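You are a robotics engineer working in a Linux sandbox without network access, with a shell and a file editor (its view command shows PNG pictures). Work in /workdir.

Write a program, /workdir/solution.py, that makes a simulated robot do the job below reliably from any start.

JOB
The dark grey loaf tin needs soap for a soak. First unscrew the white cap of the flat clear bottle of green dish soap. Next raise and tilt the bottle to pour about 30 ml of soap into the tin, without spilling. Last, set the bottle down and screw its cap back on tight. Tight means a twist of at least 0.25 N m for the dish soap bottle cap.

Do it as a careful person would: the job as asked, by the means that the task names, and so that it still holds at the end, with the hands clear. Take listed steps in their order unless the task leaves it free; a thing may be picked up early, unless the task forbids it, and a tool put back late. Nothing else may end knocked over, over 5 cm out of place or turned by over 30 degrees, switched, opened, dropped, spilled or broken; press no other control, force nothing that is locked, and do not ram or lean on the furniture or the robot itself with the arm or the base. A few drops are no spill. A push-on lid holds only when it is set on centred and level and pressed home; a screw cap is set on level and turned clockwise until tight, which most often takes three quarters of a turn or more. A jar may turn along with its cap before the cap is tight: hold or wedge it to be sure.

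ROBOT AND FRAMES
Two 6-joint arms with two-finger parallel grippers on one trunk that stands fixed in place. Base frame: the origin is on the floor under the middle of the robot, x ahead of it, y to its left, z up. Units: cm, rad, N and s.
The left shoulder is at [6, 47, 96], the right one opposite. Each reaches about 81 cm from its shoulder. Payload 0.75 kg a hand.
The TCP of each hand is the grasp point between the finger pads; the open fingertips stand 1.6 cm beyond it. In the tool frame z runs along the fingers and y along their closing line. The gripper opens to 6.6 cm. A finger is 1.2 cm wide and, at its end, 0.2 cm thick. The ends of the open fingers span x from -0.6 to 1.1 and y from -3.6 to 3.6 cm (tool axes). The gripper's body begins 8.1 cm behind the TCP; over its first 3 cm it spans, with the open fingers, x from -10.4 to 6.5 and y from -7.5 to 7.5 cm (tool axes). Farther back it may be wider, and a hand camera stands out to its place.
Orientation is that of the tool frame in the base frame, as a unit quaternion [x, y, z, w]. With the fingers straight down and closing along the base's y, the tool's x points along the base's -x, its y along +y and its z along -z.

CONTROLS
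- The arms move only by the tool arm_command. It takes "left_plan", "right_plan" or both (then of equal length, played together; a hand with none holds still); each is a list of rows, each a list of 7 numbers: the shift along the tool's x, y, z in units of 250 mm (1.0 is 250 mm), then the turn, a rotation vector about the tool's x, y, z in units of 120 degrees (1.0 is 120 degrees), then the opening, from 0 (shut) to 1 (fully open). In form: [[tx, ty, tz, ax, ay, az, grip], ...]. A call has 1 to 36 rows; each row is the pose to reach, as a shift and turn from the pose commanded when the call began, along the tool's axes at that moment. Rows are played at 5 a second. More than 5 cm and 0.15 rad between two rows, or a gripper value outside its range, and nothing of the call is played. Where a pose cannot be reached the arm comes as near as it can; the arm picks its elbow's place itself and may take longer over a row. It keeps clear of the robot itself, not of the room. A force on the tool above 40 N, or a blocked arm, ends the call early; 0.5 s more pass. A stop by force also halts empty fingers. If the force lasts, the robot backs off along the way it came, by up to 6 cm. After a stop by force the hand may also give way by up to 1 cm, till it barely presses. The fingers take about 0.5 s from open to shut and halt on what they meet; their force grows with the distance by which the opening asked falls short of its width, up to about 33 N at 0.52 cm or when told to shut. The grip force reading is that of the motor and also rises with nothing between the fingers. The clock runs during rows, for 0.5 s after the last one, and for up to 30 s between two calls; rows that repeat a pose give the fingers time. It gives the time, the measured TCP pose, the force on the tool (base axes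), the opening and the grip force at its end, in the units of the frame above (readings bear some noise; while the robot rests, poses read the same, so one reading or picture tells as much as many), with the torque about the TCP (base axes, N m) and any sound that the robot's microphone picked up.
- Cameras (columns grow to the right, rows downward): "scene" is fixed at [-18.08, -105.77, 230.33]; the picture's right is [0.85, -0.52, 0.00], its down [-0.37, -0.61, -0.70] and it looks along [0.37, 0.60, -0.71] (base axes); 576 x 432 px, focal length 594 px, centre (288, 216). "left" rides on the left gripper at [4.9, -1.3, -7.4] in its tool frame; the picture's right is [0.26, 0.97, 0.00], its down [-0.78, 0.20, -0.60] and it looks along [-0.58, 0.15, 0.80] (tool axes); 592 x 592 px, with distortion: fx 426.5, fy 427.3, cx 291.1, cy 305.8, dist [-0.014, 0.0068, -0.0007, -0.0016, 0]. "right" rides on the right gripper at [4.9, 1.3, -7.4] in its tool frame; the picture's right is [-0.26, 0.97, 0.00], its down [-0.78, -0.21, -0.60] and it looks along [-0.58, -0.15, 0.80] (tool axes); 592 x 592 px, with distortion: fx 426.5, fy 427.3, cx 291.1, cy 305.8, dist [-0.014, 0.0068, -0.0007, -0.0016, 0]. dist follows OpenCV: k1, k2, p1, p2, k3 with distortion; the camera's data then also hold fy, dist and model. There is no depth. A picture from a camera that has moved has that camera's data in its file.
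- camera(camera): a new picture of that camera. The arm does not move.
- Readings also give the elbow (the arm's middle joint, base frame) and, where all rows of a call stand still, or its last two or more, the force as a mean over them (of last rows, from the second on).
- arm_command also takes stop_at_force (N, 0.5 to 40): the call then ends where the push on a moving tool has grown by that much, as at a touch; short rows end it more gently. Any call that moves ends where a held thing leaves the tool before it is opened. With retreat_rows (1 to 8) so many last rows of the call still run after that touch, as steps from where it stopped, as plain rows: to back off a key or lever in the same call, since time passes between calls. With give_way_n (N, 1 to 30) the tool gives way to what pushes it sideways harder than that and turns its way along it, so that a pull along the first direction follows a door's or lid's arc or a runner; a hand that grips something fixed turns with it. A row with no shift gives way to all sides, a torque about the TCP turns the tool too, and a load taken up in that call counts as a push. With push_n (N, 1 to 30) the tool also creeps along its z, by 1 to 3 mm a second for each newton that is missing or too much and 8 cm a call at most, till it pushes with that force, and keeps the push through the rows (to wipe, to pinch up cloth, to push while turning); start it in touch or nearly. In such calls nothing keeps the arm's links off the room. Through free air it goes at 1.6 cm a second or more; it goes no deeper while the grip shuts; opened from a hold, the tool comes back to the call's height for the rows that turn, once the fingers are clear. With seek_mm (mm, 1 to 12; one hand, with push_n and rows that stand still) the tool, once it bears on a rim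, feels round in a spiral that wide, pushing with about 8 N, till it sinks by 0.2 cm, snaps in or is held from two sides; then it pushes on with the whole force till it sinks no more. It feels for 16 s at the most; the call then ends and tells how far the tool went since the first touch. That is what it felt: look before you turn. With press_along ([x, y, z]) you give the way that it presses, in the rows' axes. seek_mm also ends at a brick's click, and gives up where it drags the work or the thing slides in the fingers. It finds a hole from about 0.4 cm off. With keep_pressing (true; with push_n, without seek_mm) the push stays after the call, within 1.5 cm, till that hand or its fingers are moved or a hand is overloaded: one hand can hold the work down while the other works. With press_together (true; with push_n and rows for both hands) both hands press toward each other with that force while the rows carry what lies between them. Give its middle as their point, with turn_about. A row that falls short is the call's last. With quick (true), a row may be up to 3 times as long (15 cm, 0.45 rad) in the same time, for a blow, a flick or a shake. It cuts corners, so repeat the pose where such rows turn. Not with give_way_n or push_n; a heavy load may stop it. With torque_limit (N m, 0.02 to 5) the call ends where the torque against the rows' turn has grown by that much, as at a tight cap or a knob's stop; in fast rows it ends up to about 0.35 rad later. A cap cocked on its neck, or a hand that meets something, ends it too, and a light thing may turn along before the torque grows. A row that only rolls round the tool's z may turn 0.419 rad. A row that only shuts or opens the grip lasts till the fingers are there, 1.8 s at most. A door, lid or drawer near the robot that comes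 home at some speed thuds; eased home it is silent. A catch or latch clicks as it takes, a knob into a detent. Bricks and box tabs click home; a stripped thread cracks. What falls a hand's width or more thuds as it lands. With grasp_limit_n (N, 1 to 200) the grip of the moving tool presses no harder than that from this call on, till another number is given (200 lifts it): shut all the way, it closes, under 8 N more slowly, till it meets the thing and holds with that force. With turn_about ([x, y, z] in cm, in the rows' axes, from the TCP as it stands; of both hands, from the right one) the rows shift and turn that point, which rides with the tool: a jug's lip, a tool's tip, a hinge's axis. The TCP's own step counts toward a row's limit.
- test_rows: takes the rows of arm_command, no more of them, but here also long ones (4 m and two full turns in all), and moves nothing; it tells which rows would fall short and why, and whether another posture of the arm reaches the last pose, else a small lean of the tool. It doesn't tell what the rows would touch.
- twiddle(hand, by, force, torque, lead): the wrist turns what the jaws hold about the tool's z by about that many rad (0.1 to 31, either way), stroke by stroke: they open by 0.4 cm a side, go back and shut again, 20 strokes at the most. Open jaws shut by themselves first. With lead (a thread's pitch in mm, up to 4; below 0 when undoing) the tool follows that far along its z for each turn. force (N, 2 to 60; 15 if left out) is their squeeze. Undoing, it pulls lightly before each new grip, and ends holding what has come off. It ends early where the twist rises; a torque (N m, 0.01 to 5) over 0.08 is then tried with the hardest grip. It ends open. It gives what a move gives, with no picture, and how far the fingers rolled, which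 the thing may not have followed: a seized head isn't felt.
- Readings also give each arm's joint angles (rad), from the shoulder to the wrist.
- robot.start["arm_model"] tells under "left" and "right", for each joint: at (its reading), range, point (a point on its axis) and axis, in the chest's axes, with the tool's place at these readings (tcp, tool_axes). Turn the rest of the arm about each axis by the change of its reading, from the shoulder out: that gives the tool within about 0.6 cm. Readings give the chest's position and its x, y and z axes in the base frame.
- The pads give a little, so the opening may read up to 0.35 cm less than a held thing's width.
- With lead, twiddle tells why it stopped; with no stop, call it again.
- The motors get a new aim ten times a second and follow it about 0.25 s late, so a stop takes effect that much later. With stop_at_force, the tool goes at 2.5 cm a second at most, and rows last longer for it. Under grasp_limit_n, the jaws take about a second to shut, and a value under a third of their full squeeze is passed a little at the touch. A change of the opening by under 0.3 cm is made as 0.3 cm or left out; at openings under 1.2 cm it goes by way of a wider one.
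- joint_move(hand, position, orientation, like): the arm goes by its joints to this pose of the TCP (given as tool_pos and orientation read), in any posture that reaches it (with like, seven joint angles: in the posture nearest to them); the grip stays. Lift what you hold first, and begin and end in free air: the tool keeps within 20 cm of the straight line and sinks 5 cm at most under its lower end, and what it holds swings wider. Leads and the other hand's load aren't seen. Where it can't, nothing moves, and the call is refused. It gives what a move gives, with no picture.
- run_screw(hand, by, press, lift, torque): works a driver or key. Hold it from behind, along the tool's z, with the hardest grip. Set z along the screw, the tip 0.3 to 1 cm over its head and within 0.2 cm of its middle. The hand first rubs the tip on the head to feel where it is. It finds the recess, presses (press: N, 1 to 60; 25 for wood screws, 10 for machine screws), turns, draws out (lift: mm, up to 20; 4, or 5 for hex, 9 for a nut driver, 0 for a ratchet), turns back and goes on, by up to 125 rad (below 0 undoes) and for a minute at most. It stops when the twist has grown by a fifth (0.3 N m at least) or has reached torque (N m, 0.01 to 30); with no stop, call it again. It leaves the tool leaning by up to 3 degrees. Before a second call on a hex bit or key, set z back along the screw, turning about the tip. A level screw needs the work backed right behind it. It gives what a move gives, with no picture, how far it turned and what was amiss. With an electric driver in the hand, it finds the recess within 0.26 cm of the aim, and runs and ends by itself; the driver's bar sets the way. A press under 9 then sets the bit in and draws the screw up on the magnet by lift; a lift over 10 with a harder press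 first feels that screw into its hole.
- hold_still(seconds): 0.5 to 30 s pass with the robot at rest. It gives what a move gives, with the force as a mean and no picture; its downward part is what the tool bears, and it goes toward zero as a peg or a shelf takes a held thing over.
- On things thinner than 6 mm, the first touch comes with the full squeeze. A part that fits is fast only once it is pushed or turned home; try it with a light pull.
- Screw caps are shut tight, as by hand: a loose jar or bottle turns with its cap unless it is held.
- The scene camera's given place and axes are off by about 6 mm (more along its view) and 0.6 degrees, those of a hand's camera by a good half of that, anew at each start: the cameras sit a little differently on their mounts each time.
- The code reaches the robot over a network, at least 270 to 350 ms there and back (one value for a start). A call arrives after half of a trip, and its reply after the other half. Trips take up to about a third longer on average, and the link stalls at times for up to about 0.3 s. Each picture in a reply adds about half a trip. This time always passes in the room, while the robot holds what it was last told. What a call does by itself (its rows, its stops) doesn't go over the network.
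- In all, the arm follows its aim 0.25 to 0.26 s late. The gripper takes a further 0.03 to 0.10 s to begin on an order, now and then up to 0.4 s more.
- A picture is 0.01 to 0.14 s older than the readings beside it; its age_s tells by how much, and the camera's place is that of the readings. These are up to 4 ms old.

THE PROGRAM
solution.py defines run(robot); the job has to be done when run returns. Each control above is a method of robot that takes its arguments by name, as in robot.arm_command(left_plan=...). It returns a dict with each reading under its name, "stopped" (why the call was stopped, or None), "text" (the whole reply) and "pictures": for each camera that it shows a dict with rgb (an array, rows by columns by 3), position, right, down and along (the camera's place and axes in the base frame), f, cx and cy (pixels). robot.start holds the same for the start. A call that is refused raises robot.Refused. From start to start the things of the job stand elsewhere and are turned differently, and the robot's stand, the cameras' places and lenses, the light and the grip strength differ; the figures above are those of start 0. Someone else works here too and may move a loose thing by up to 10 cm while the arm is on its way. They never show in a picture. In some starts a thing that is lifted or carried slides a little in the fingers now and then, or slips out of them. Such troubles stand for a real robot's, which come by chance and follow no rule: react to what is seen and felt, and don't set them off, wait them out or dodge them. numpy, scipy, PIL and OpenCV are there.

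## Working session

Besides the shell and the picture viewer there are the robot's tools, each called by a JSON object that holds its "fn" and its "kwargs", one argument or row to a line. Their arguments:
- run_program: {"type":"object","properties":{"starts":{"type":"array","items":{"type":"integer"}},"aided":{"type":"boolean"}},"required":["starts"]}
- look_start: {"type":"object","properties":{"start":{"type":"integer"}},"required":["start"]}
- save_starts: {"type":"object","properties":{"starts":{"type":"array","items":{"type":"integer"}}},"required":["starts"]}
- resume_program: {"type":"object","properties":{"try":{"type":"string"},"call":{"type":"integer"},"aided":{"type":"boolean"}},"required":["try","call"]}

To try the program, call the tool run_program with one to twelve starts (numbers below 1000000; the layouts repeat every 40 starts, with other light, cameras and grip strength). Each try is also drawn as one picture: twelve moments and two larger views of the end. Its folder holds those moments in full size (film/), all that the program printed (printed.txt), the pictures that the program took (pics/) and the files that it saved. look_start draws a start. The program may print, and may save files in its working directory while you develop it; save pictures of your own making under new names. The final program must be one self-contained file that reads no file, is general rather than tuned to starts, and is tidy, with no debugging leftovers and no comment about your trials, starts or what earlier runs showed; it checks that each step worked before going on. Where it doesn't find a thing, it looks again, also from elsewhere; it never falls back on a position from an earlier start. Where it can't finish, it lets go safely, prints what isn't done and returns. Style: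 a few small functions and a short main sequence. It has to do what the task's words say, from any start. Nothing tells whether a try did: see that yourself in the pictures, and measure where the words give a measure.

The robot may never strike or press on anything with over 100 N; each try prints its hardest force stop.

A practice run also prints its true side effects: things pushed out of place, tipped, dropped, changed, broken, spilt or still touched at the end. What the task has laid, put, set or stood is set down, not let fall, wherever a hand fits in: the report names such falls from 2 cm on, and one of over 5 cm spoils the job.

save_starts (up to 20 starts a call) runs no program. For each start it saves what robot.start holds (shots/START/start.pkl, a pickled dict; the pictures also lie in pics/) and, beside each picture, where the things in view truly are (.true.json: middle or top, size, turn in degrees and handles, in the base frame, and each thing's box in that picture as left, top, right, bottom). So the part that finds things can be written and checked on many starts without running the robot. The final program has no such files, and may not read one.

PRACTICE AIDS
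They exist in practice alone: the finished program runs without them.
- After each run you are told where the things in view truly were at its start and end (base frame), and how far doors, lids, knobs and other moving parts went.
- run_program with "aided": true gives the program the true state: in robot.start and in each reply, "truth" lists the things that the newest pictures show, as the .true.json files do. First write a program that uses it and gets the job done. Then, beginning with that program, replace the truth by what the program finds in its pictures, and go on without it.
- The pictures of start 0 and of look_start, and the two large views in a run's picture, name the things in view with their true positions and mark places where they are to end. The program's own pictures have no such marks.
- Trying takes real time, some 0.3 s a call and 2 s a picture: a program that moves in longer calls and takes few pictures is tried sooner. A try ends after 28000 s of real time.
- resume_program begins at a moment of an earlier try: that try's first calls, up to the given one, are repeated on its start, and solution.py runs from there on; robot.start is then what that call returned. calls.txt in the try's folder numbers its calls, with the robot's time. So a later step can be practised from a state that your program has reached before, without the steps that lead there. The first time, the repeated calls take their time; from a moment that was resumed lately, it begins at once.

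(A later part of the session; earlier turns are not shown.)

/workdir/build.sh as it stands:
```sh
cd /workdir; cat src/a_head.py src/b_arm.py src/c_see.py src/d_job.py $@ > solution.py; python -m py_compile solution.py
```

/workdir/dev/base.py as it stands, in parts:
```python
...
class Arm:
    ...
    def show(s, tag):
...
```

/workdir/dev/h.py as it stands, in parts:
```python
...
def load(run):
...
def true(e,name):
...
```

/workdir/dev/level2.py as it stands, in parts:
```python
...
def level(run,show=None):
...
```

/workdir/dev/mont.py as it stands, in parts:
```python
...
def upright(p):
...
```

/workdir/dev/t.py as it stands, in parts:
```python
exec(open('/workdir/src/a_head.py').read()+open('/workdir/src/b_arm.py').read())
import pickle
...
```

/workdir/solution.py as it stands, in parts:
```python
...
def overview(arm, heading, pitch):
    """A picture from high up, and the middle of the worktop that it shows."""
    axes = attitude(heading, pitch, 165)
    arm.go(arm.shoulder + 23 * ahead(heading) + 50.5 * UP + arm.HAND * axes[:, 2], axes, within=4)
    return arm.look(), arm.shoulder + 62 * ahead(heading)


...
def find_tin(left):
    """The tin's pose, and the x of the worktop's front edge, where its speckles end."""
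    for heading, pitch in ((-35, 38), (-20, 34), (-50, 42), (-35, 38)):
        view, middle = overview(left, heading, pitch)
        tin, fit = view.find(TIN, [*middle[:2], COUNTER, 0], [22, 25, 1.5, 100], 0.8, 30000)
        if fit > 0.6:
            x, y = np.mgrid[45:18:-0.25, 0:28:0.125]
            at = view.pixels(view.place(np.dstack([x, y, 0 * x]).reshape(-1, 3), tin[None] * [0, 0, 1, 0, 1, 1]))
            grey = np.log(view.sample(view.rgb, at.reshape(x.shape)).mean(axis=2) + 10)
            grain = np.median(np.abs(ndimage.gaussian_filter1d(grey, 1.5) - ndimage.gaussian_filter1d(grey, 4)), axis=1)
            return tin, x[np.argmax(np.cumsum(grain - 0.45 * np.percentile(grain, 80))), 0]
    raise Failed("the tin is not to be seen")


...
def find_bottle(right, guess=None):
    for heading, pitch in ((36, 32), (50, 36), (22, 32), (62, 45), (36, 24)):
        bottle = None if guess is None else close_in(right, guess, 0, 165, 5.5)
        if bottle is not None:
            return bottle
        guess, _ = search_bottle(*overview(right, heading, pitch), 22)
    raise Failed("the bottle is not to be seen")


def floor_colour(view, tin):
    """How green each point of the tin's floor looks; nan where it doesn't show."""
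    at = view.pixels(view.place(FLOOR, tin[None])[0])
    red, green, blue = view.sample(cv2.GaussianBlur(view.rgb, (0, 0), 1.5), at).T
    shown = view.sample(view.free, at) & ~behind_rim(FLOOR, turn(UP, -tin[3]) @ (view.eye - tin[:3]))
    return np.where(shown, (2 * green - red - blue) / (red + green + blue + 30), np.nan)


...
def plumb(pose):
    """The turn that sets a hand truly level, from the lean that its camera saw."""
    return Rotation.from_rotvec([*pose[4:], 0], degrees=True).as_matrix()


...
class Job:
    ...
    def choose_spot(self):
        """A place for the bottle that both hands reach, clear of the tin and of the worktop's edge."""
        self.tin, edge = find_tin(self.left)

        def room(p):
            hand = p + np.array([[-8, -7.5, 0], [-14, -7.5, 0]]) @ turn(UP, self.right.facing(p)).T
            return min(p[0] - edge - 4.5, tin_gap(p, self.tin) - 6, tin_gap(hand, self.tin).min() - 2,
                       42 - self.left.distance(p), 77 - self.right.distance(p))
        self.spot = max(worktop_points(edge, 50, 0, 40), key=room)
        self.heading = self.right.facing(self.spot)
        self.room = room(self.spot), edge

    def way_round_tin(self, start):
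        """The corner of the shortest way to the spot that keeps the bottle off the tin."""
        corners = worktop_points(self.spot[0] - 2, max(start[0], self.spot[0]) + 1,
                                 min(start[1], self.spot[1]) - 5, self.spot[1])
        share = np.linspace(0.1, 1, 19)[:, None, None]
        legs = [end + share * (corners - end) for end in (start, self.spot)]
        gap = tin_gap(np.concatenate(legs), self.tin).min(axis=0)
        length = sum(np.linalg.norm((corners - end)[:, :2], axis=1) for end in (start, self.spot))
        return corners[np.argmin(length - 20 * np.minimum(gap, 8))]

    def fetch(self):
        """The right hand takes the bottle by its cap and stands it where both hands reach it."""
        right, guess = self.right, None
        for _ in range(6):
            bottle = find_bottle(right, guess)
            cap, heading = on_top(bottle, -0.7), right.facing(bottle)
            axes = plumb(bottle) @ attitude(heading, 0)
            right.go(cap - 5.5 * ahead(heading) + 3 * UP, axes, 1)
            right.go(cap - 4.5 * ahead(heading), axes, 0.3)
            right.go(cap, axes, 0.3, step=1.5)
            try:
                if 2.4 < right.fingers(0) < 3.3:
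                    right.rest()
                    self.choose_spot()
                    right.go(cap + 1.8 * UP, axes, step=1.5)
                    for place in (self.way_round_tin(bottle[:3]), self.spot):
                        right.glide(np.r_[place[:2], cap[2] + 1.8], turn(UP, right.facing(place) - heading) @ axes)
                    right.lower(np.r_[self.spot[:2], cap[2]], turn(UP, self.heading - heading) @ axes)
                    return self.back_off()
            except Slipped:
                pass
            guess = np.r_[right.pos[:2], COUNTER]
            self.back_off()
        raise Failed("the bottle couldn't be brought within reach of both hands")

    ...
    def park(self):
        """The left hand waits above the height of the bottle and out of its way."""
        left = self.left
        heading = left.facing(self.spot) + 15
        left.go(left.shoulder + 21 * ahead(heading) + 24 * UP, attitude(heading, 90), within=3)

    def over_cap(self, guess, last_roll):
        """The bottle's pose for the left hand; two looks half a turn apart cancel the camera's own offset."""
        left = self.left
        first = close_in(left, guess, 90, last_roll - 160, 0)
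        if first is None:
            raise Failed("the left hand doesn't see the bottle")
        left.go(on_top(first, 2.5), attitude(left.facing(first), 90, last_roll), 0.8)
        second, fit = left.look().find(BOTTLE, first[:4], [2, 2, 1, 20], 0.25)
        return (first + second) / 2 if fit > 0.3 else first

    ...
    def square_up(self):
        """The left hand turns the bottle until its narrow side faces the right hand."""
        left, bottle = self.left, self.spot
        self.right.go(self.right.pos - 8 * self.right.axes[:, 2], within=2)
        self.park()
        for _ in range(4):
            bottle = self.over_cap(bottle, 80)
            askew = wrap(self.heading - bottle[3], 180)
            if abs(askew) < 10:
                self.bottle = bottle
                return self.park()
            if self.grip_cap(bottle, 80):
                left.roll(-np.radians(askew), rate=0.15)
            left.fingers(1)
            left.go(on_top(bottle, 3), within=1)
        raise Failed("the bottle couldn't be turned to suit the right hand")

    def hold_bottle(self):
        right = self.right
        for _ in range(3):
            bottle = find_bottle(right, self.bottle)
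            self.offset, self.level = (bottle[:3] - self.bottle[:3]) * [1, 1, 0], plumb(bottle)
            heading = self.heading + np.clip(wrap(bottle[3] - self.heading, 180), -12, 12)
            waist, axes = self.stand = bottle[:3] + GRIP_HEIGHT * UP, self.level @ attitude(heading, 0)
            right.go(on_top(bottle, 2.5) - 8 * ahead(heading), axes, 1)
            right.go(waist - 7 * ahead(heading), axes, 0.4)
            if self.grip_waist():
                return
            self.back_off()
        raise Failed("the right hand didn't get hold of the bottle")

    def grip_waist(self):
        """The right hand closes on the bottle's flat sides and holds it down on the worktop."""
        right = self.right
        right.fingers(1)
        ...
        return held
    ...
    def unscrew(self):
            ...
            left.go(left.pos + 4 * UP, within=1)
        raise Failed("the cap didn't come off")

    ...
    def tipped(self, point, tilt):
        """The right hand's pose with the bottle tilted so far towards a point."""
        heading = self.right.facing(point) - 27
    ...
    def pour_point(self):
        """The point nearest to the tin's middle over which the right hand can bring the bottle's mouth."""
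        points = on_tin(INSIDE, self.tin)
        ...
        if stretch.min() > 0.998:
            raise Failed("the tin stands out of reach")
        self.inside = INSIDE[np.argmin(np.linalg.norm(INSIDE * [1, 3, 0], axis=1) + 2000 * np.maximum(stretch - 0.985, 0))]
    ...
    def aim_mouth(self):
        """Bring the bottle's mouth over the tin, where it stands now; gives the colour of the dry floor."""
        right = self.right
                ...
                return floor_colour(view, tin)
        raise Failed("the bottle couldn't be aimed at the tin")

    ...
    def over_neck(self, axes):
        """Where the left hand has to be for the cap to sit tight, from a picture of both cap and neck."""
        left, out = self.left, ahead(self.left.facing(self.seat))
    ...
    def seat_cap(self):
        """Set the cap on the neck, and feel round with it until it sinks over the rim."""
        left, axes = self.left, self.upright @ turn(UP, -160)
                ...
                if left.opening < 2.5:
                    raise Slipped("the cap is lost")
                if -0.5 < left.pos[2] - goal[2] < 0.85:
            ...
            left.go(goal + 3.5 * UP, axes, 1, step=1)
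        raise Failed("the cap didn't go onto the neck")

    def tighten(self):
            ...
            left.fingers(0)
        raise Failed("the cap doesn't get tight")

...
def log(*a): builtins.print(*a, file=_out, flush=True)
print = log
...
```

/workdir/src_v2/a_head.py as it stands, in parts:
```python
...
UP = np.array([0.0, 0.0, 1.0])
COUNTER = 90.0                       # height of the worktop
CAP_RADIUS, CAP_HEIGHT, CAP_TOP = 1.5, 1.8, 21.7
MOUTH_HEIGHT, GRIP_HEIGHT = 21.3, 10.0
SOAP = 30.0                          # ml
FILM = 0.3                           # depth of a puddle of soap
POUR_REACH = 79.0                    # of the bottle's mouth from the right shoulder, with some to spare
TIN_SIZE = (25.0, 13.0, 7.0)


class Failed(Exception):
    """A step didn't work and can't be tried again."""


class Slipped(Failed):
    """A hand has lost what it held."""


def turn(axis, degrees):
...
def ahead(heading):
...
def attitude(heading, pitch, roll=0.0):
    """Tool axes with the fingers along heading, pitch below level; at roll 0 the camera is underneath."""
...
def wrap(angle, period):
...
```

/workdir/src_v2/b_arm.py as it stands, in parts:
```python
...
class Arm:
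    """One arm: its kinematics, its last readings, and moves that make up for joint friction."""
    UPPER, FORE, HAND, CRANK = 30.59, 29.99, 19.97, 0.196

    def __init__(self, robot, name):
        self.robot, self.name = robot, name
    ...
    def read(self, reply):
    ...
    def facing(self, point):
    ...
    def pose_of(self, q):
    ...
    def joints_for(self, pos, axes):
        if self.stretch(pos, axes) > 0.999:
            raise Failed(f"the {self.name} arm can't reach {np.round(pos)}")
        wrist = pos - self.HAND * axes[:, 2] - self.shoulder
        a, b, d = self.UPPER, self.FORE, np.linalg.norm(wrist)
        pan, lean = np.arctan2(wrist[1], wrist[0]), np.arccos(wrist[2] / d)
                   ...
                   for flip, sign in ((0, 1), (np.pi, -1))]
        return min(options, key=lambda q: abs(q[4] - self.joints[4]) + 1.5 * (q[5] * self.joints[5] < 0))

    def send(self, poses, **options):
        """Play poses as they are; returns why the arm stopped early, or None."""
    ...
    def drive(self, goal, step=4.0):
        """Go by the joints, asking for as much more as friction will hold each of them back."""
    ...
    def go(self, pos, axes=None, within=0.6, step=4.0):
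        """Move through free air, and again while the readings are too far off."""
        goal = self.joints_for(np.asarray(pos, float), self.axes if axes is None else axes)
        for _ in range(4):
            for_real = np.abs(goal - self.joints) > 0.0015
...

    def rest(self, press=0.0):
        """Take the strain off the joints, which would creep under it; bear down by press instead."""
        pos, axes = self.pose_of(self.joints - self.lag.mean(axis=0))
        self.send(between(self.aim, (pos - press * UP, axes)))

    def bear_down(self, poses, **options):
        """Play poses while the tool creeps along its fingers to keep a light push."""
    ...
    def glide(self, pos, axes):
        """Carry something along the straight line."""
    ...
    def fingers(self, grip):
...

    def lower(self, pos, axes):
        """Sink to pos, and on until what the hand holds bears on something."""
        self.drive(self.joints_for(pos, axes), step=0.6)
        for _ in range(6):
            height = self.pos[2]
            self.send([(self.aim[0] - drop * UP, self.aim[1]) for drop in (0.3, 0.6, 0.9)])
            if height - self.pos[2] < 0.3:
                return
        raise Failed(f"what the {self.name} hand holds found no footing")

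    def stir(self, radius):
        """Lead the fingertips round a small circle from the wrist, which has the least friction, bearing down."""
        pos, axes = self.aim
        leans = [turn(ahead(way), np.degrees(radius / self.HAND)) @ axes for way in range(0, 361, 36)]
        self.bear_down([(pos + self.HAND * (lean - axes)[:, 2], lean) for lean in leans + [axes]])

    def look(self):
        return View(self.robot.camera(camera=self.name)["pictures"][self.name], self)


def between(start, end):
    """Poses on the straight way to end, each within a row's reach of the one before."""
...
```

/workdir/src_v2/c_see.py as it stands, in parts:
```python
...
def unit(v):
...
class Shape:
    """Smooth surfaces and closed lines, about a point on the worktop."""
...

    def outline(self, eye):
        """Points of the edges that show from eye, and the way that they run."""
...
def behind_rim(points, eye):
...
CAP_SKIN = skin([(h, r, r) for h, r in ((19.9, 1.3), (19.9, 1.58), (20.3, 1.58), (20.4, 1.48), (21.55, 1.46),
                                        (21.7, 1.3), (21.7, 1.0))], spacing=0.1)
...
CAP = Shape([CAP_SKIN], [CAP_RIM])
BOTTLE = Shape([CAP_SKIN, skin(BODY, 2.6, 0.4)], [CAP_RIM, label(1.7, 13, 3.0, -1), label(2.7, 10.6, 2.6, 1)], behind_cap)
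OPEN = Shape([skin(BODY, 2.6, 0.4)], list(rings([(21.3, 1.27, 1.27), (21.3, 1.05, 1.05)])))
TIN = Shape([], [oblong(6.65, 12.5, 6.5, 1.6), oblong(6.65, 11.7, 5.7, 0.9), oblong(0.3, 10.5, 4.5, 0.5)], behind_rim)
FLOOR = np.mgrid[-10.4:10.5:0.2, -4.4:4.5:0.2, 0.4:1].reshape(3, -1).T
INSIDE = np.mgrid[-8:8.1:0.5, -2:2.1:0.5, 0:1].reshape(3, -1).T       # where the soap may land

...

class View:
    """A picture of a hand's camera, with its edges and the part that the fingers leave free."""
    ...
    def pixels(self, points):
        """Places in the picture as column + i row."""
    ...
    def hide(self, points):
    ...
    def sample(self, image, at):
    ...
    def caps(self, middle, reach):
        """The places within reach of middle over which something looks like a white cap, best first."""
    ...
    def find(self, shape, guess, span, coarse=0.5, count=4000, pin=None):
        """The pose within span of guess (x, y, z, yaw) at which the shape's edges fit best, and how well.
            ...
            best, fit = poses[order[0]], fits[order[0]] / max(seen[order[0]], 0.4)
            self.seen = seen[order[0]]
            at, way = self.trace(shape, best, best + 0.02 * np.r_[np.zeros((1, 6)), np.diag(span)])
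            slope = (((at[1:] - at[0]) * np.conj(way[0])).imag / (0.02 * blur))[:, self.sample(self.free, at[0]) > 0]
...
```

```bash
cd /workdir; python - <<'E'
s=open('src/a_head.py').read()
s=s.replace("FILM = 0.3                           # depth of a puddle of soap","FILM = 0.32                          # depth of a puddle of soap")
s=s.replace("POUR_REACH = 79.0                    #","POUR_REACH = 79.5                    #")
s=s.replace('''    """A step didn't work and can't be tried again."""


class Slipped(Failed):
    """A hand has lost what it held."""
''','''    """A step didn't work."""


class Slipped(Failed):
    """A hand has lost what it held."""
''')
open('src/a_head.py','w').write(s)

s=open('src/b_arm.py').read()
s=s.replace('''        if self.stretch(pos, axes) > 0.999:
            raise Failed(f"the {self.name} arm can't reach {np.round(pos)}")
        wrist = pos - self.HAND * axes[:, 2] - self.shoulder
''','''        wrist = (pos - self.HAND * axes[:, 2] - self.shoulder) / max(self.stretch(pos, axes) / 0.999, 1)
''')
s=s.replace('''        return min(options, key=lambda q: abs(q[4] - self.joints[4]) + 1.5 * (q[5] * self.joints[5] < 0))
''','''        return min(options, key=lambda q: abs(q[4] - self.joints[4]) + 1.5 * (q[5] * self.joints[5] < 0)
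                   + 8 * max(abs(q[4]) - 2.6, 0))
''')
s=s.replace('''        goal = self.joints_for(np.asarray(pos, float), self.axes if axes is None else axes)
''','''        goal = self.joints_for(pos, self.axes if axes is None else axes)
        if np.linalg.norm(self.pose_of(goal)[0] - pos) > within:
            raise Failed(f"the {self.name} arm can't reach {np.round(pos)}")
''')
old=s[s.index("    def rest(self"):s.index("    def bear_down")]
s=s.replace(old,'''    def rest(self, press=0.0):
        """Take the strain off the joints, which would creep under it; bear down from the shoulder instead."""
        self.send(between(self.aim, self.pose_of(self.joints - self.lag.mean(axis=0) + press * self.SINK)))

''')
s=s.replace('''    UPPER, FORE, HAND, CRANK = 30.59, 29.99, 19.97, 0.196
''','''    UPPER, FORE, HAND, CRANK = 30.59, 29.99, 19.97, 0.196
    SINK = np.array([0, 0.013, 0, 0, 0, 0, 0])           # lets the stretched arm down by about a centimetre
''')
old=s[s.index("    def lower(self"):s.index("    def stir")]
s=s.replace(old,'''    def lower(self, pos, axes):
        """Sink to pos, and on until what the hand holds bears on something."""
        asked = self.drive(self.joints_for(pos, axes), step=0.6)
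        for count in range(6):
            height = self.pos[2]
            self.send([self.pose_of(asked + (count + share / 3) * self.SINK) for share in (1, 2, 3)])
            if height - self.pos[2] < 0.3:
                return
        raise Failed(f"what the {self.name} hand holds found no footing")

    def withdraw(self, distance):
        """Open the fingers and draw them straight back."""
        self.rest()
        self.fingers(1)
        self.go(self.pos - distance * self.axes[:, 2], within=2.5, step=2)

''')
open('src/b_arm.py','w').write(s)

s=open('src/c_see.py').read()
s=s.replace('''    def outline(self, eye):''','''    def turned(self, axes, about):
        return Shape([((points - about) @ axes.T + about, normals @ axes.T) for points, normals in self.skins],
                     [(loop - about) @ axes.T + about for loop in self.loops])

    def outline(self, eye):''')
s=s.replace("            self.seen = seen[order[0]]\n","")
s=s.replace("INSIDE = np.mgrid[-8:8.1:0.5, -2:2.1:0.5, 0:1].reshape(3, -1).T       # where the soap may land",
"INSIDE = np.mgrid[-8.5:8.6:0.5, -2.5:2.6:0.5, 0:1].reshape(3, -1).T       # where the soap may land")
open('src/c_see.py','w').write(s)
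E
cat > src/d_job.py <<'E'


# ---------------------------------------------------------------- finding things

def overview(arm, heading, pitch):
    """A picture from high up, and the middle of the worktop that it shows."""
    axes = attitude(heading, pitch, 165)
    arm.go(arm.shoulder + 23 * ahead(heading) + 50.5 * UP + arm.HAND * axes[:, 2], axes, within=4)
    return arm.look(), arm.shoulder + 62 * ahead(heading)


def find_tin(left):
    """The tin's pose, and the x of the worktop's front edge, where its speckles end."""
    for heading, pitch in ((-35, 38), (-20, 34), (-50, 42), (-35, 30)):
        view, middle = overview(left, heading, pitch)
        tin, fit = view.find(TIN, [*middle[:2], COUNTER, 0], [22, 25, 1.5, 100], 0.8, 30000)
        if fit > 0.6:
            x, y = np.mgrid[45:18:-0.25, 0:28:0.125]
            at = view.pixels(view.place(np.dstack([x, y, 0 * x]).reshape(-1, 3), tin[None] * [0, 0, 1, 0, 1, 1]))
            grey = np.log(view.sample(view.rgb, at.reshape(x.shape)).mean(axis=2) + 10)
            grain = np.median(np.abs(ndimage.gaussian_filter1d(grey, 1.5) - ndimage.gaussian_filter1d(grey, 4)), axis=1)
            return tin, x[np.argmax(np.cumsum(grain - 0.45 * np.percentile(grain, 80))), 0]
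    raise Failed("the tin is not to be seen")


def search_bottle(view, middle, reach):
    """The pose of the bottle under one of the white caps in view, or None."""
    for place in view.caps(middle, reach)[:4]:
        bottle, fit = max((view.find(BOTTLE, [*place, yaw], [7, 7, 2, 30], 0.3, 1500, CAP_TOP)
                           for yaw in range(0, 360, 45)), key=lambda found: found[1])
        if fit > 0.47:
            return bottle
    return None


def close_in(arm, bottle, pitch, roll, looks):
    """The bottle's pose as this arm reads it, from looks ever nearer to its top; None if it isn't there."""
    for back, above, reach in looks:
        if bottle is not None:
            heading = arm.facing(bottle)
            arm.go(on_top(bottle, above) - back * ahead(heading), attitude(heading, pitch, roll), within=1)
            bottle = search_bottle(arm.look(), bottle, reach)
    return bottle


def from_front(right, guess):
    return close_in(right, guess, 0, 165, ((12, 6, 13), (5.5, 2.5, 5)))


def from_above(left, guess):
    """Two looks half a turn apart cancel the camera's own offset."""
    first = close_in(left, guess, 90, 0, ((8, 6, 12), (0, 2.5, 4)))
    if first is None:
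        raise Failed("the left hand doesn't see the bottle")
    left.go(on_top(first, 2.5), attitude(left.facing(first), 90, 160), 0.8)
    second, fit = left.look().find(BOTTLE, first[:4], [2, 2, 1, 20], 0.25)
    return (first + second) / 2 if fit > 0.4 else first


def find_bottle(right):
    for heading, pitch in ((36, 32), (50, 36), (22, 32), (62, 45), (36, 24)):
        bottle = from_front(right, search_bottle(*overview(right, heading, pitch), 24))
        if bottle is not None:
            return bottle
    raise Failed("the bottle is not to be seen")


def floor_colour(view, tin):
    """How green each point of the tin's floor looks; nan where it doesn't show."""
    at = view.pixels(view.place(FLOOR, tin[None])[0])
    red, green, blue = view.sample(cv2.GaussianBlur(view.rgb, (0, 0), 1.5), at).T
    shown = view.sample(view.free, at) & ~behind_rim(FLOOR, turn(UP, -tin[3]) @ (view.eye - tin[:3]))
    return np.where(shown, (2 * green - red - blue) / (red + green + blue + 30), np.nan)


def puddle(greener, landing):
    """The soap in ml, from the circle round the landing place that fits the floor that has turned green."""
    shown = np.isfinite(greener)
    points, vote = FLOOR[shown, :2], np.where(greener[shown] > 0.04, 1.0, -0.6)
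    circles = [(8, 0)]
    for off in np.mgrid[-3:3.1:0.25, -3:3.1:0.25].reshape(2, -1).T:
        distance = np.linalg.norm(points - landing[:2] - off, axis=1)
        order = np.argsort(distance)
        score = np.cumsum(vote[order]) - 2 * off @ off
        circles.append((score.max(), distance[order[score.argmax()]], off))
    puddle.best = max(circles, key=lambda c: c[0])
    return FILM * np.pi * puddle.best[1] ** 2


def on_top(bottle, above=0.0):
    return bottle[:3] + (CAP_TOP + above) * UP


def plumb(pose):
    """The turn that sets a hand truly level, from the lean that its camera saw."""
    return Rotation.from_rotvec([*pose[4:], 0], degrees=True).as_matrix()


def on_tin(points, tin):
    return np.asarray(points) @ turn(UP, tin[3]).T + tin[:3]


def tin_gap(points, tin):
    beyond = np.abs((points - tin[:3]) @ turn(UP, tin[3]))[..., :2] - [12.5, 6.5]
    return np.linalg.norm(np.maximum(beyond, 0), axis=-1) + np.minimum(beyond.max(axis=-1), 0)


def worktop_points(x_from, x_to, y_from, y_to):
    return np.mgrid[x_from:x_to:0.5, y_from:y_to:0.5, COUNTER:COUNTER + 1].reshape(3, -1).T


# ---------------------------------------------------------------- the job

class Job:
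    def __init__(self, robot):
        self.robot, self.left, self.right = robot, Arm(robot, "left"), Arm(robot, "right")
        self.spot = None             # where the bottle is opened and closed
        self.dragged = np.zeros(3)   # how far the tin has been drawn from its place
        self.trail = []              # the right arm's way since it raised the open bottle
        self.cap = "tight"
        self.soap = 0.0

    # The tin

    def drag_tin(self, tin, shift):
        """The left hand pinches the tin's rim, well away from the bottle, and slides it along."""
        left = self.left
        rims = on_tin([[12.1, 0, 6.2], [0, 6.1, 6.2], [-12.1, 0, 6.2], [0, -6.1, 6.2]], tin)
        cramped = 0 if self.spot is None else np.maximum(18 - np.linalg.norm(rims - self.spot, axis=1), 0)
        side = np.argmin(np.maximum(left.distance(rims), left.distance(rims + shift)) + 4 * cramped)
        rim, heading = rims[side], left.facing(rims[side])
        axes = plumb(tin) @ attitude(heading, 75, wrap(heading - tin[3] - 90 * (side + 1), 180))
        try:
            left.go(rim - 20 * axes[:, 2], axes, 8)
            left.go(rim - 6 * axes[:, 2], axes, 1)
            left.go(rim, axes, 0.5, step=1.5)
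            if left.fingers(0) > 0.15:
                self.dragged += shift
                left.glide(rim + shift, axes)
        except Failed as trouble:
            print("The tin wasn't moved:", trouble)
        left.withdraw(7)
        left.go(left.pos - 13 * left.axes[:, 2], within=8)

    def pull_tin(self, reach):
        """Draw the tin nearer if the bottle's mouth wouldn't get well over it."""
        for _ in range(4):
            self.tin, _ = find_tin(self.left)
            short = self.right.distance(on_tin(INSIDE, self.tin)).min() - reach
            if short < 0:
                return
            self.drag_tin(self.tin, -(short + 2) * ahead(self.right.facing(self.tin)))

    def return_tin(self):
        for _ in range(3):
            if np.linalg.norm(self.dragged) > 3:
                self.drag_tin(find_tin(self.left)[0], -self.dragged)
                self.park()

    # Getting hold of the bottle

    def choose_spot(self):
        """A place for the bottle that both hands reach, clear of the tin and of the worktop's edge."""
        self.tin, edge = find_tin(self.left)

        def room(p):
            hand = p + np.array([[-8, -7.5, 0], [-14, -7.5, 0]]) @ turn(UP, self.right.facing(p)).T
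            return min(p[0] - edge - 4.5, tin_gap(p, self.tin) - 6, tin_gap(hand, self.tin).min() - 2,
                       42 - self.left.distance(p), 77 - self.right.distance(p))
        self.spot = max(worktop_points(edge, 50, 0, 40), key=room)
        self.heading = self.right.facing(self.spot)

    def way_round_tin(self, start):
        """The corner of the shortest way to the spot that keeps the bottle off the tin."""
        corners = worktop_points(self.spot[0] - 2, max(start[0], self.spot[0]) + 1,
                                 min(start[1], self.spot[1]) - 5, self.spot[1])
        share = np.linspace(0.1, 1, 19)[:, None, None]
        legs = [end + share * (corners - end) for end in (start, self.spot)]
        gap = tin_gap(np.concatenate(legs), self.tin).min(axis=0)
        length = sum(np.linalg.norm((corners - end)[:, :2], axis=1) for end in (start, self.spot))
        return corners[np.argmin(length - 20 * np.minimum(gap, 8))]

    def fetch(self):
        """The right hand takes the bottle by its cap and stands it where both hands reach it."""
        right = self.right
        bottle = find_bottle(right)
        cap, heading = on_top(bottle, -0.7), right.facing(bottle)
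        axes = plumb(bottle) @ attitude(heading, 0)
        right.go(cap - 5.5 * ahead(heading) + 3 * UP, axes, 1)
        right.go(cap - 4.5 * ahead(heading), axes, 0.3)
        right.go(cap, axes, 0.3, step=1.5)
        if not 2.4 < right.fingers(0) < 3.3:
            raise Failed("the right hand missed the cap")
        right.rest()
        self.choose_spot()
        right.go(cap + 1.8 * UP, axes, step=1.5)
        for place in (self.way_round_tin(bottle[:3]), self.spot):
            right.glide(np.r_[place[:2], cap[2] + 1.8], turn(UP, right.facing(place) - heading) @ axes)
        right.lower(np.r_[self.spot[:2], cap[2]], turn(UP, self.heading - heading) @ axes)
        self.let_go()

    def park(self):
        """The left hand waits above the height of the bottle and out of its way."""
        heading = -25 if self.spot is None else self.left.facing(self.spot) + 15
        self.left.go(self.left.shoulder + 21 * ahead(heading) + 24 * UP, attitude(heading, 90), within=3)

    def let_go(self):
        """Both hands open and draw back, where they are low enough to be near something."""
        if self.left.pos[2] < COUNTER + 26:
            self.left.withdraw(max(COUNTER + 26 - self.left.pos[2], 3.5))
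        self.park()
        if self.right.pos[2] < COUNTER + 26:
            self.right.withdraw(7)
            self.right.withdraw(8)

    def grip_cap(self, bottle, roll):
        left = self.left
        self.upright = plumb(bottle) @ attitude(left.facing(bottle), 90)
        axes = self.upright @ turn(UP, roll)
        left.go(on_top(bottle, 2.5), axes, 0.4)
        left.go(on_top(bottle, 0.15), axes, 0.15, step=1.5)
        left.rest()
        return 2.6 < left.fingers(0) < 3.3

    def square_up(self):
        """The left hand turns the bottle until its narrow side faces the right hand."""
        left, bottle = self.left, self.spot
        for _ in range(4):
            bottle = self.bottle = from_above(left, bottle)
            askew = wrap(self.heading - bottle[3], 180)
            if abs(askew) < 10:
                return self.park()
            if self.grip_cap(bottle, 80):
                left.roll(-np.radians(askew), rate=0.15)
            left.withdraw(3)
        raise Failed("the bottle couldn't be turned to suit the right hand")

    def hold_bottle(self):
        right = self.right
        bottle = from_front(right, self.bottle)
        if bottle is None or np.linalg.norm(bottle[:2] - self.bottle[:2]) > 5:
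            raise Failed("the right hand doesn't see the bottle where it stood")
        self.offset, self.level = (bottle[:3] - self.bottle[:3]) * [1, 1, 0], plumb(bottle)
        heading = self.heading + np.clip(wrap(bottle[3] - self.heading, 180), -12, 12)
        waist, axes = self.stand = bottle[:3] + GRIP_HEIGHT * UP, self.level @ attitude(heading, 0)
        right.go(on_top(bottle, 2.5) - 8 * ahead(heading), axes, 1)
        right.go(waist - 7 * ahead(heading), axes, 0.4)
        self.grip_waist()

    def grip_waist(self):
        """The right hand closes on the bottle's flat sides and holds it down on the worktop."""
        right = self.right
        right.fingers(1)
        right.go(*self.stand, 0.3, step=1.5)
        if not 3.5 < right.fingers(0) < 4.6:
            raise Failed("the right hand didn't get hold of the bottle")
        right.rest(1.5)

    # Opening

    def right_height(self):
        self.right.read(self.robot.hold_still(seconds=0.5))
        return self.right.pos[2]

    def unscrew(self):
        left = self.left
        for _ in range(3):
            if self.grip_cap(from_above(left, self.bottle), 160):
                self.seat, standing, self.cap = left.pos, self.right_height(), "loose"
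                left.roll(-2.8, rise=0.3, rate=0.25)
                left.fingers(0.8)
                left.roll(2.8)
                left.fingers(0)
                left.roll(-5.6, rise=0.4, rate=0.25)
                left.go(self.seat + 2 * UP, step=1, within=3)
                if left.fingers(0) > 2.6 and left.pos[2] - self.seat[2] - (self.right_height() - standing) > 1.2:
                    self.cap = "off"
                    left.go(self.seat + 4 * UP, within=1, step=2)
                    return self.park()
                left.go(self.seat + 0.5 * UP, step=1)
            left.withdraw(4)
        raise Failed("the cap didn't come off")

    def open_bottle(self):
        for tries_left in range(5)[::-1]:
            try:
                self.fetch()
                self.square_up()
                self.hold_bottle()
                return self.unscrew()
            except Failed as trouble:
                if not tries_left or self.cap != "tight":
                    raise
                print("Beginning again:", trouble)
                self.let_go()

    # Pouring

    def carry(self, pos, axes):
        """Take the open bottle to a pose that it will pass again on its way back."""
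        self.right.go(pos, axes, within=1.5, step=2.5)
        self.trail.append(self.right.joints)

    def raise_bottle(self):
        """Lift the bottle into a pose in which the wrist bends down, the way that leaves it room to roll."""
        right, (waist, axes) = self.right, self.stand
        for _ in range(3):
            try:
                right.go(waist + 1.5 * UP, axes, step=1.5)
                self.carry(waist + 8 * UP, axes)
                return self.carry(right.shoulder + 66 * ahead(self.heading) + 22 * UP, attitude(self.heading, 15))
            except Slipped:
                self.trail = []
                self.grip_waist()
        raise Failed("the bottle keeps slipping out of the right hand")

    def tipped(self, point, tilt):
        """The right hand's pose with the bottle tilted so far towards a point."""
        heading = self.right.facing(point) - 27
        pos = point + self.offset - (MOUTH_HEIGHT - GRIP_HEIGHT) * ahead(heading + 90)
        pos[2] = COUNTER + np.interp(tilt, [30, 60], [GRIP_HEIGHT + 11, 18.5])
        return pos, self.level @ attitude(heading, 0, -tilt)

    def pour_point(self):
        """The point nearest to the tin's middle over which the right hand can bring the bottle's mouth."""
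        points = on_tin(INSIDE, self.tin)
        stretch = np.array([self.right.stretch(*self.tipped(p, 60)) for p in points])
        if stretch.min() > 0.999:
            raise Failed("the tin stands out of reach")
        best = np.argmin(np.linalg.norm(INSIDE * [1, 3, 0], axis=1) + 2000 * np.maximum(stretch - 0.985, 0))
        self.landing = INSIDE[best]
        return points[best]

    def watch(self, point):
        """The left hand, cap and all, goes to a place high beside the tin and looks at point past its fingers."""
        left, heading = self.left, self.left.facing(self.tin) - 10
        roll = wrap(heading - self.tin[3] + 150, 180) - 60

        def pose(eye, point):
            x, y, z = point - eye
            axes = attitude(*np.degrees([np.arctan2(y, x), np.arctan2(-z, np.hypot(x, y))]), roll) @ PAST_FINGERS
            return eye - axes @ LEFT_CAMERA, axes
        eyes = [self.tin[:3] - 44 * attitude(heading, pitch)[:, 2] for pitch in range(68, 40, -2)]
        eye = next((e for e in eyes if left.stretch(*pose(e, self.tin[:3] + 3 * UP)) < 0.97), eyes[-1])
        left.go(*pose(eye, point), within=2)
        left.rest()
        return left.look()

    def check_mouth(self):
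        """Look where the tilted bottle's mouth truly is; gives how far that was from where it was thought to be."""
        right = self.right
        lying = self.level.T @ right.axes @ turn([0, 1, 0], -90)
        mouth = right.pos - self.offset + (MOUTH_HEIGHT - GRIP_HEIGHT) * lying[:, 2]
        view = self.watch(mouth)
        pose, fit = view.find(OPEN.turned(lying, MOUTH_HEIGHT * UP), [*(mouth - MOUTH_HEIGHT * UP), 0],
                              [3.5, 3.5, 2.5, 12], 0.3, 15000)
        seen = view.pivot + plumb(self.tin).T @ (view.place(np.array([MOUTH_HEIGHT * UP]), pose[None])[0, 0] - view.pivot)
        self.mouth = mouth, seen
        error = (seen - mouth) * [1, 1, 0] * (fit > 0.35)
        self.offset = self.offset - error
        return np.linalg.norm(error)

    def aim_mouth(self):
        """Bring the bottle's mouth over the tin, where it stands now; gives the colour of the dry floor."""
        for tilt in (0, 30):
            self.carry(*self.tipped(self.pour_point(), tilt))
        for tries in range(6):
            self.right.go(*self.tipped(self.pour_point(), 60), within=0.5, step=2)
            self.right.rest()
            missed = self.check_mouth()
            view = self.watch(self.tin[:3] + 3 * UP)
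            tin, fit = view.find(TIN, self.tin[:4], [12, 12, 1.5, 40], 0.6, 20000)
            before, self.tin = self.tin, tin if fit > 0.5 else find_tin(self.left)[0]
            if fit > 0.5 and max(missed, np.linalg.norm(tin[:2] - before[:2])) < 0.7 + 0.15 * tries:
                return floor_colour(view, tin)
        raise Failed("the bottle couldn't be aimed at the tin")

    def trickle(self, dry, slow_from):
        """Tilt by small steps until soap runs, and back when the puddle is about to have its size; gives the tilt."""
        tilt = 60
        while tilt < 125:
            before, self.soap = self.soap, puddle(floor_colour(self.left.look(), self.tin) - dry, self.landing)
            gain = self.soap - before
            if self.soap + 1.2 * gain > SOAP:
                break
            if gain > 1.5:
                self.robot.hold_still(seconds=0.5)
                continue
            step = 4 if tilt < slow_from else 1.5 if self.soap < 2 else 0.5
            tilt += step
            self.right.roll(-np.radians(step), rate=0.03)
        self.right.roll(np.radians(tilt - 60), rate=0.12)
        return tilt

    def pour(self):
        self.raise_bottle()
        dry, tilt = self.aim_mouth(), 88
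        for _ in range(3):
            tilt = self.trickle(dry, tilt - 8)
            self.robot.hold_still(seconds=3)
            self.soap = puddle(floor_colour(self.left.look(), self.tin) - dry, self.landing)
            if self.soap > 0.85 * SOAP:
                return
        raise Failed("too little soap came out")

    # Closing

    def set_down(self):
        right, (waist, axes) = self.right, self.stand
        self.park()
        if self.trail:
            while self.trail:
                right.drive(self.trail.pop(), step=2.5)
            right.go(waist + 3 * UP, axes, 0.4, step=2)
            right.lower(waist + 0.5 * UP, axes)
            right.rest(1.5)

    def over_neck(self, axes):
        """Where the left hand has to be for the cap to sit tight, from a picture of both cap and neck."""
        left, out = self.left, ahead(self.left.facing(self.seat))
        for back, above in ((3, 3), (4, 4.5), (2.2, 3.5)):
            left.go(self.seat + above * UP - back * out, axes, 0.5)
            view = left.look()
            cap, cap_fit = view.find(CAP, [*(left.pos - (CAP_TOP + 0.25) * UP), 0], [1, 1, 1.5, 0], 0.1)
            view.hide(view.place(CAP_SKIN[0].reshape(-1, 3), cap[None])[0])
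            neck, neck_fit = view.find(OPEN, [*self.seat[:2], COUNTER, self.heading], [2.5, 2.5, 1, 15], 0.2, 6000)
            if cap_fit > 0.5 and neck_fit > 0.3:
                return left.pos + np.diff(view.place(np.array([MOUTH_HEIGHT * UP]), np.array([cap, neck])), axis=0)[0, 0]
        return self.seat

    def seat_cap(self):
        """Set the cap on the neck, and feel round with it until it sinks over the rim."""
        left, axes = self.left, self.upright @ turn(UP, -160)
        left.go(self.seat + 7 * UP - 8 * ahead(left.facing(self.seat)), axes, within=2)
        for _ in range(4):
            goal = self.over_neck(axes)
            left.go(goal + 3 * UP, axes, 0.3)
            left.go(goal + 2 * UP, axes, 0.12, step=1)
            left.bear_down([left.aim] * 10)
            for radius in (0.25, 0.4, 0.55, 0.7, 0.85, 1.0, None):
                if left.opening < 2.5:
                    raise Slipped("the cap is lost")
                if -0.5 < left.pos[2] - goal[2] < 0.85:
                    self.cap = "loose"
                    return
                if radius:
                    left.stir(radius)
            left.go(goal + 3.5 * UP, axes, 1, step=1)
        raise Failed("the cap didn't go onto the neck")

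    def tighten(self):
        """Turn clockwise, stroke by stroke, until the twist has risen twice in a row; tells whether it ran true."""
        left, stops, turned = self.left, 0, 0
        for _ in range(7):
            before = left.joints[6]
            stopped = left.roll(before + 2.8, rise=-0.15, rate=0.15, torque_limit=0.33)
            turned += before - left.joints[6]
            stops = stops + 1 if stopped and "torque" in stopped else 0
            left.rest()
            if stops > 1 and before - left.joints[6] < 0.6:
                return turned > 3
            left.fingers(0.8)
            left.roll(left.joints[6])
            left.fingers(0)
        return False

    def close_bottle(self):
        self.set_down()
        for tries_left in range(3)[::-1]:
            self.seat_cap()
            if self.tighten():
                self.cap = "tight"
                return self.let_go()
            if tries_left:
                self.left.withdraw(4)
                self.unscrew()
        raise Failed("the cap doesn't get tight")

    def lay_cap_down(self):
        if self.cap == "off" and self.left.opening > 2.5:
            place = self.spot + [0, 15, CAP_HEIGHT]
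            axes = attitude(self.left.facing(place), 90)
            self.left.go(place + 26 * UP, axes, 2)
            self.left.glide(place + 3 * UP, axes)
            self.left.lower(place + 0.5 * UP, axes)

    def give_up(self):
        for step in ([self.set_down] if self.trail else []) + [self.lay_cap_down, self.let_go]:
            try:
                step()
            except (Failed, self.robot.Refused) as trouble:
                print("While letting go:", trouble)


def run(robot):
    job = Job(robot)
    try:
        for reach in (POUR_REACH, POUR_REACH - 4):
            job.pull_tin(reach)
            job.open_bottle()
            try:
                job.pour()
            except Failed as trouble:
                print("The pouring was broken off:", trouble)
            job.close_bottle()
            if job.soap > 0:
                break
        job.return_tin()
    except (Failed, robot.Refused) as trouble:
        print("The job is not finished:", trouble)
        job.give_up()
    print(f"About {job.soap:.0f} ml of {SOAP:.0f} ml are in the tin; the cap is {job.cap}.")
E
python - <<'E'
s=open('/workdir/src/c_see.py').read()
s=s.replace('''class View:''','''LEFT_CAMERA = np.array([4.9, -1.3, -7.4])
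PAST_FINGERS = turn([0, 1, 0], 11) @ turn(UP, 15)        # tool axes for which z shows in the picture's free strip


class View:''')
s=s.replace("pictures\n\nLEFT","pictures\n\nLEFT")
open('/workdir/src/c_see.py','w').write(s)
s=open('/workdir/src/a_head.py').read()
s=s.replace("TIN_SIZE = (25.0, 13.0, 7.0)\n","")
open('/workdir/src/a_head.py','w').write(s)
E
sh build.sh; wc -l solution.py
```

```text
908 solution.py
```

```bash
cd /workdir; sed -i 's/attitude(heading, 75, wrap(heading - tin/attitude(heading, 80, wrap(heading - tin/' src/d_job.py; cat > dev/mock.py <<'E'
import json,types,sys,pickle
for f in ('a_head','b_arm','c_see','d_job'): exec(open(f'/workdir/src/{f}.py').read())
np.set_printoptions(precision=1,suppress=True,linewidth=170)
W={}
LO=np.array([-3.05,-1.5,-9,-.1,-3.05,-1.83,-3.05]); HI=np.array([3.05,1.22,9,2.9,3.05,2.2,3.05])
def stage():
    f=sys._getframe(2); n=[]
    while f and f.f_code.co_name not in('run','<module>'): n.append(f.f_code.co_name); f=f.f_back
    return '<'.join(x for x in n if x not in('go','drive','send','glide'))
def worst(key,v,sign=1):
    if key not in W['w'] or sign*v<sign*W['w'][key][0]: W['w'][key]=(v,stage())
def body(arm):
    P=[[x,y,z] for x in(-10.4,0,6.5) for y in(-7.5,0,7.5) for z in(-8.1,-11,-16)]+[[0,y,z] for y in(-3.6,3.6) for z in(1.6,-3)]
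    return np.array(P)@arm.axes.T+arm.pos
def send(self,poses,**o):
    for p,r in poses:
        old=self.joints; q=self.joints_for(p,r)
        alt=q.copy(); alt[4]+=np.pi; alt[6]+=np.pi; alt[5]*=-1
        for c in(q,alt): c[[4,6]]=old[[4,6]]+wrap(c[[4,6]]-old[[4,6]],2*np.pi)
        q=min((q,alt),key=lambda c:np.abs(c-old).sum())
        self.joints=q; self.pos,self.axes=self.pose_of(q)
        worst('lim',float(np.minimum(q-LO,HI-q)[[0,1,4,5,6]].min()))
        J=W['job']; L,R=J.left,J.right
        if J.cap=='off':
            up=-R.axes[:,0]; B=R.pos+np.linspace(-10,11.3,8)[:,None]*up
            worst('Lbottle',float(np.linalg.norm(body(L)[:,None]-B,axis=2).min()) if 'watch' in stage() or self is R else 99)
            if self is R and 'trickle' not in stage():
                t=np.degrees(np.arccos(up[2])); over=tin_gap(B[-1],W['tin'])<-1
                if not over: worst('tilt',float(t),-1)
                worst('tiltmax',float(t),-1)
                worst('Btin',float(max(tin_gap(B[0],W['tin'])-4,B[0,2]-97-2.5*np.sin(np.radians(t)))))
        worst('LR',float(np.linalg.norm(body(L)[:,None]-body(R),axis=2).min()))
        b=body(self)[:27]; worst('handtin',float(np.maximum(tin_gap(b,W['tin']),b[:,2]-97).min()))
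        if J.cap=='tight' and ('tin' in stage() or 'overview' in stage()) and 'choose' not in stage():
            b=body(self); worst('handB',float(np.maximum(np.linalg.norm(b[:,:2]-W['b'][:2],axis=1)-4,b[:,2]-111.7).min()))
    self.aim=poses[-1]
Arm.send=send
_init=Arm.__init__
def init(s,*a): _init(s,*a); s.lag*=0
Arm.__init__=init
def fingers(s,g):
    s.grip=g; st=stage(); s.opening=6.6 if g else 3.9 if 'waist' in st else .5 if 'drag' in st else 2.9; return s.opening
Arm.fingers=fingers
Arm.lower=lambda s,p,a:s.drive(s.joints_for(p,a))
class V:
    def __init__(s,arm): s.pivot=arm.pos; s.arm=arm
    def find(s,shape,g,*a,**k):
        if shape is TIN:
            if 'aim' in stage(): worst('sight',float(np.degrees(np.arcsin(unit(s.arm.pos+s.arm.axes@LEFT_CAMERA-W['tin'][:3])[2]))))
            return W['tin'].copy(),.9
        return np.r_[g,0,0],.9
    def place(s,p,poses): return p[None]+poses[:,None,:3]
Arm.look=lambda s:V(s)
def find_tin(left): overview(left,-35,38); return W['tin'].copy(),W['edge']
def search_bottle(view,m,r):
    b=W['b'].copy()
    if view.arm.name=='right': b[:2]+=W['err']
    return b
floor_colour=lambda *a:0
def puddle(*a):
    W['n']+=1; return 30*(W['n']>25)
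_drag=Job.drag_tin
def drag(s,tin,shift):
    d=s.dragged.copy(); _drag(s,tin,shift); W['tin'][:3]+=s.dragged-d; W['note'].append(f'drag{np.linalg.norm(shift):.0f}')
Job.drag_tin=drag
_fetch=Job.fetch
def fetch(s): _fetch(s); W['b']=np.r_[s.spot,s.heading,0,0]
Job.fetch=fetch
Job.right_height=lambda s:100
Job.over_neck=lambda s,a:s.seat
def seat(s):
    left=s.left; axes=s.upright@turn(UP,-160); left.go(s.seat+7*UP-8*ahead(left.facing(s.seat)),axes,within=2); left.go(s.seat+3*UP,axes,.3); s.cap='loose'; left.go(s.seat,axes)
Job.seat_cap=seat; Job.tighten=lambda s:True
_ji=Job.__init__
def ji(s,r): _ji(s,r); W['job']=s
Job.__init__=ji
def print(*a): W['note'].append(' '.join(map(str,a)))
import builtins
rng=np.random.default_rng(int(sys.argv[1])); jit=float(sys.argv[2]); ALL={}
for n in range(40):
    T={t['name']:t for t in json.load(open(f'/workdir/shots/{n}/pics/000_scene.true.json'))['things']}
    st=pickle.load(open(f'/workdir/shots/{n}/start.pkl','rb'))
    P=lambda t:np.r_[t['centre'][:2],90,t['yaw'],0,0]
    W.update(tin=P(T['loaf tin']),b=P(T['dish soap bottle']),w={},n=0,note=[],err=rng.uniform(-2,2,2)*(jit>0))
    W['edge']=T['dish brush']['centre'][0]-12 if 'dish brush' in T else 30
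    W['tin'][:2]+=rng.uniform(-jit,jit,2)
    run(types.SimpleNamespace(start=st,Refused=KeyError,hold_still=lambda **k:0))
    for k,(v,s) in W['w'].items(): ALL.setdefault(k,[]).append((round(v,2),n,s))
    J=W['job']
    if len(W['note'])>1 or 'About 30' not in W['note'][-1]: builtins.print(n,W['edge'],W['tin'][:2],J.spot,getattr(J,'landing',None),[x[:70] for x in W['note']])
for k,l in ALL.items(): builtins.print(k,sorted(l,reverse='tilt' in k)[:3])
E
time python dev/mock.py 0 0
```

```text
17 30.0 [62.1 16.3] [36.5 21.5 90. ] [-5.  -0.5  0. ] ['drag8', "The tin wasn't moved: the left arm can't reach [ 61.  23. 102.]", "The job is not finished: the left arm can't reach [ 53.  27. 119.]", 'About 30 ml of 30 ml are in the tin; the cap is tight.']
30 20.0 [50.8 24.6] [28.5 16.5 90. ] [5.  0.5 0. ] ['drag3', 'About 30 ml of 30 ml are in the tin; the cap is tight.']
lim [(0.01, 13, 'overview<find_bottle<fetch<fetch<open_bottle'), (0.02, 10, 'overview<find_bottle<fetch<fetch<open_bottle'), (0.02, 39, 'overview<find_bottle<fetch<fetch<open_bottle')]
LR [(4.35, 24, 'roll<unscrew<open_bottle'), (4.36, 5, 'roll<unscrew<open_bottle'), (4.36, 30, 'roll<unscrew<open_bottle')]
handtin [(0.9, 1, 'roll<trickle<pour'), (0.9, 2, 'roll<trickle<pour'), (0.9, 4, 'roll<trickle<pour')]
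handB [(7.13, 17, 'drag_tin<drag<return_tin'), (14.67, 18, 'overview<find_bottle<fetch<fetch<open_bottle'), (15.14, 39, 'overview<find_bottle<fetch<fetch<open_bottle')]
Lbottle [(4.18, 31, 'set_down<close_bottle'), (4.19, 18, 'set_down<close_bottle'), (4.53, 12, 'set_down<close_bottle')]
tilt [(32.86, 20, 'set_down<close_bottle'), (32.86, 0, 'set_down<close_bottle'), (30.0, 37, 'set_down<close_bottle')]
tiltmax [(60.0, 39, 'aim_mouth<pour'), (60.0, 38, 'aim_mouth<pour'), (60.0, 37, 'rest<aim_mouth<pour')]
Btin [(-6.03, 8, 'set_down<close_bottle'), (-5.85, 22, 'carry<aim_mouth<pour'), (-5.47, 4, 'set_down<close_bottle')]
sight [(54.0, 16, 'find<aim_mouth<pour'), (54.0, 39, 'find<aim_mouth<pour'), (56.0, 29, 'find<aim_mouth<pour')]/workdir/dev/mock.py:28: RuntimeWarning: invalid value encountered in arccos
  t=np.degrees(np.arccos(up[2])); over=tin_gap(B[-1],W['tin'])<-1

real	0m22.381s
user	0m22.026s
sys	0m0.250s
```

```bash
cd /workdir; sed -i "s/\['centre'\]\[0\]-12/['centre'][0]-7/; s/^for n in range(40):/for n in (map(int,sys.argv[3:]) if sys.argv[3:] else range(40)):/" dev/mock.py; python - <<'E'
s=open('/workdir/dev/mock.py').read()
s=s.replace("    self.aim=poses[-1]\n","        if sys.argv[3:] and J.cap=='off' and self is R and 'trickle' not in stage(): builtins.print(stage()[:12],self.pos,B[0],round(t),np.round(q[[0,1,3,4,5,6]],2)*10,L.pos)\n    self.aim=poses[-1]\n").replace("np.arccos(up[2])","np.arccos(min(up[2],1))")
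open('/workdir/dev/mock.py','w').write(s)
E
python dev/mock.py 0 0 22 | grep -E "^carry" | awk 'NR%3==0' | head -40
```

```text
carry<raise_ [ 33.5  20.6 104.7] [33.5 20.6 94.7] 0 [11.8  7.4 11.6 -0.  -3.2  0. ] [ 24.4  36.8 120. ]
carry<raise_ [ 33.5  20.5 108. ] [33.5 20.5 98. ] 0 [11.8  7.  11.2 -0.  -2.4  0. ] [ 24.4  36.8 120. ]
carry<raise_ [ 33.1  19.4 110.7] [ 32.8  18.8 100.7] 4 [11.8  6.2 11.2 -0.  -1.   0. ] [ 24.4  36.8 120. ]
carry<raise_ [ 31.8  16.2 115.7] [ 31.   14.4 105.9] 11 [11.8  4.6 11.3  0.   1.8 -0. ] [ 24.4  36.8 120. ]
carry<raise_ [ 30.9  14.1 118. ] [ 29.9  11.7 108.3] 15 [11.8  3.8 11.3  0.   3.1 -0. ] [ 24.4  36.8 120. ]
carry<aim_mo [ 32.2  14.  117.3] [ 31.2  11.6 107.7] 16 [11.7  4.  11.2 -0.8  3.2  0.8] [ 24.4  36.8 120. ]
carry<aim_mo [ 36.1  13.5 115.6] [ 34.7  11.  106. ] 17 [11.4  4.6 10.8 -2.9  3.4  2.9] [ 24.4  36.8 120. ]
carry<aim_mo [ 41.7  12.3 113.6] [ 40.1  10.  104. ] 16 [10.9  5.3 10.2 -6.1  3.7  6.1] [ 24.4  36.8 120. ]
carry<aim_mo [ 47.8  10.4 112.1] [ 46.2   8.6 102.4] 13 [10.3  6.2  9.6 -9.6  4.   9.7] [ 24.4  36.8 120. ]
carry<aim_mo [ 52.9   8.3 111.3] [ 51.8   7.3 101.4] 8 [  9.8   7.    9.  -13.    4.2  13.1] [ 24.4  36.8 120. ]
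carry<aim_mo [ 56.2   6.8 111.1] [ 55.8   6.4 101.1] 3 [  9.4   7.7   8.5 -15.5   4.5  15.6] [ 24.4  36.8 120. ]
carry<aim_mo [ 57.6   6.  111. ] [ 57.6   6.  101. ] 0 [  9.2   8.    8.3 -16.8   4.6  16.9] [ 24.4  36.8 120. ]
carry<aim_mo [ 57.7   6.  111. ] [ 58.1   5.3 101. ] 4 [  9.2   8.    8.3 -16.9   4.6  16.2] [ 24.4  36.8 120. ]
carry<aim_mo [ 57.7   6.  111. ] [ 59.3   2.8 101.6] 21 [  9.2   8.    8.3 -16.9   4.6  13.4] [ 24.4  36.8 120. ]
carry<aim_mo [ 57.7   6.  111. ] [ 60.    1.5 102.3] 30 [  9.2   8.    8.3 -16.9   4.6  11.7] [ 24.4  36.8 120. ]
```

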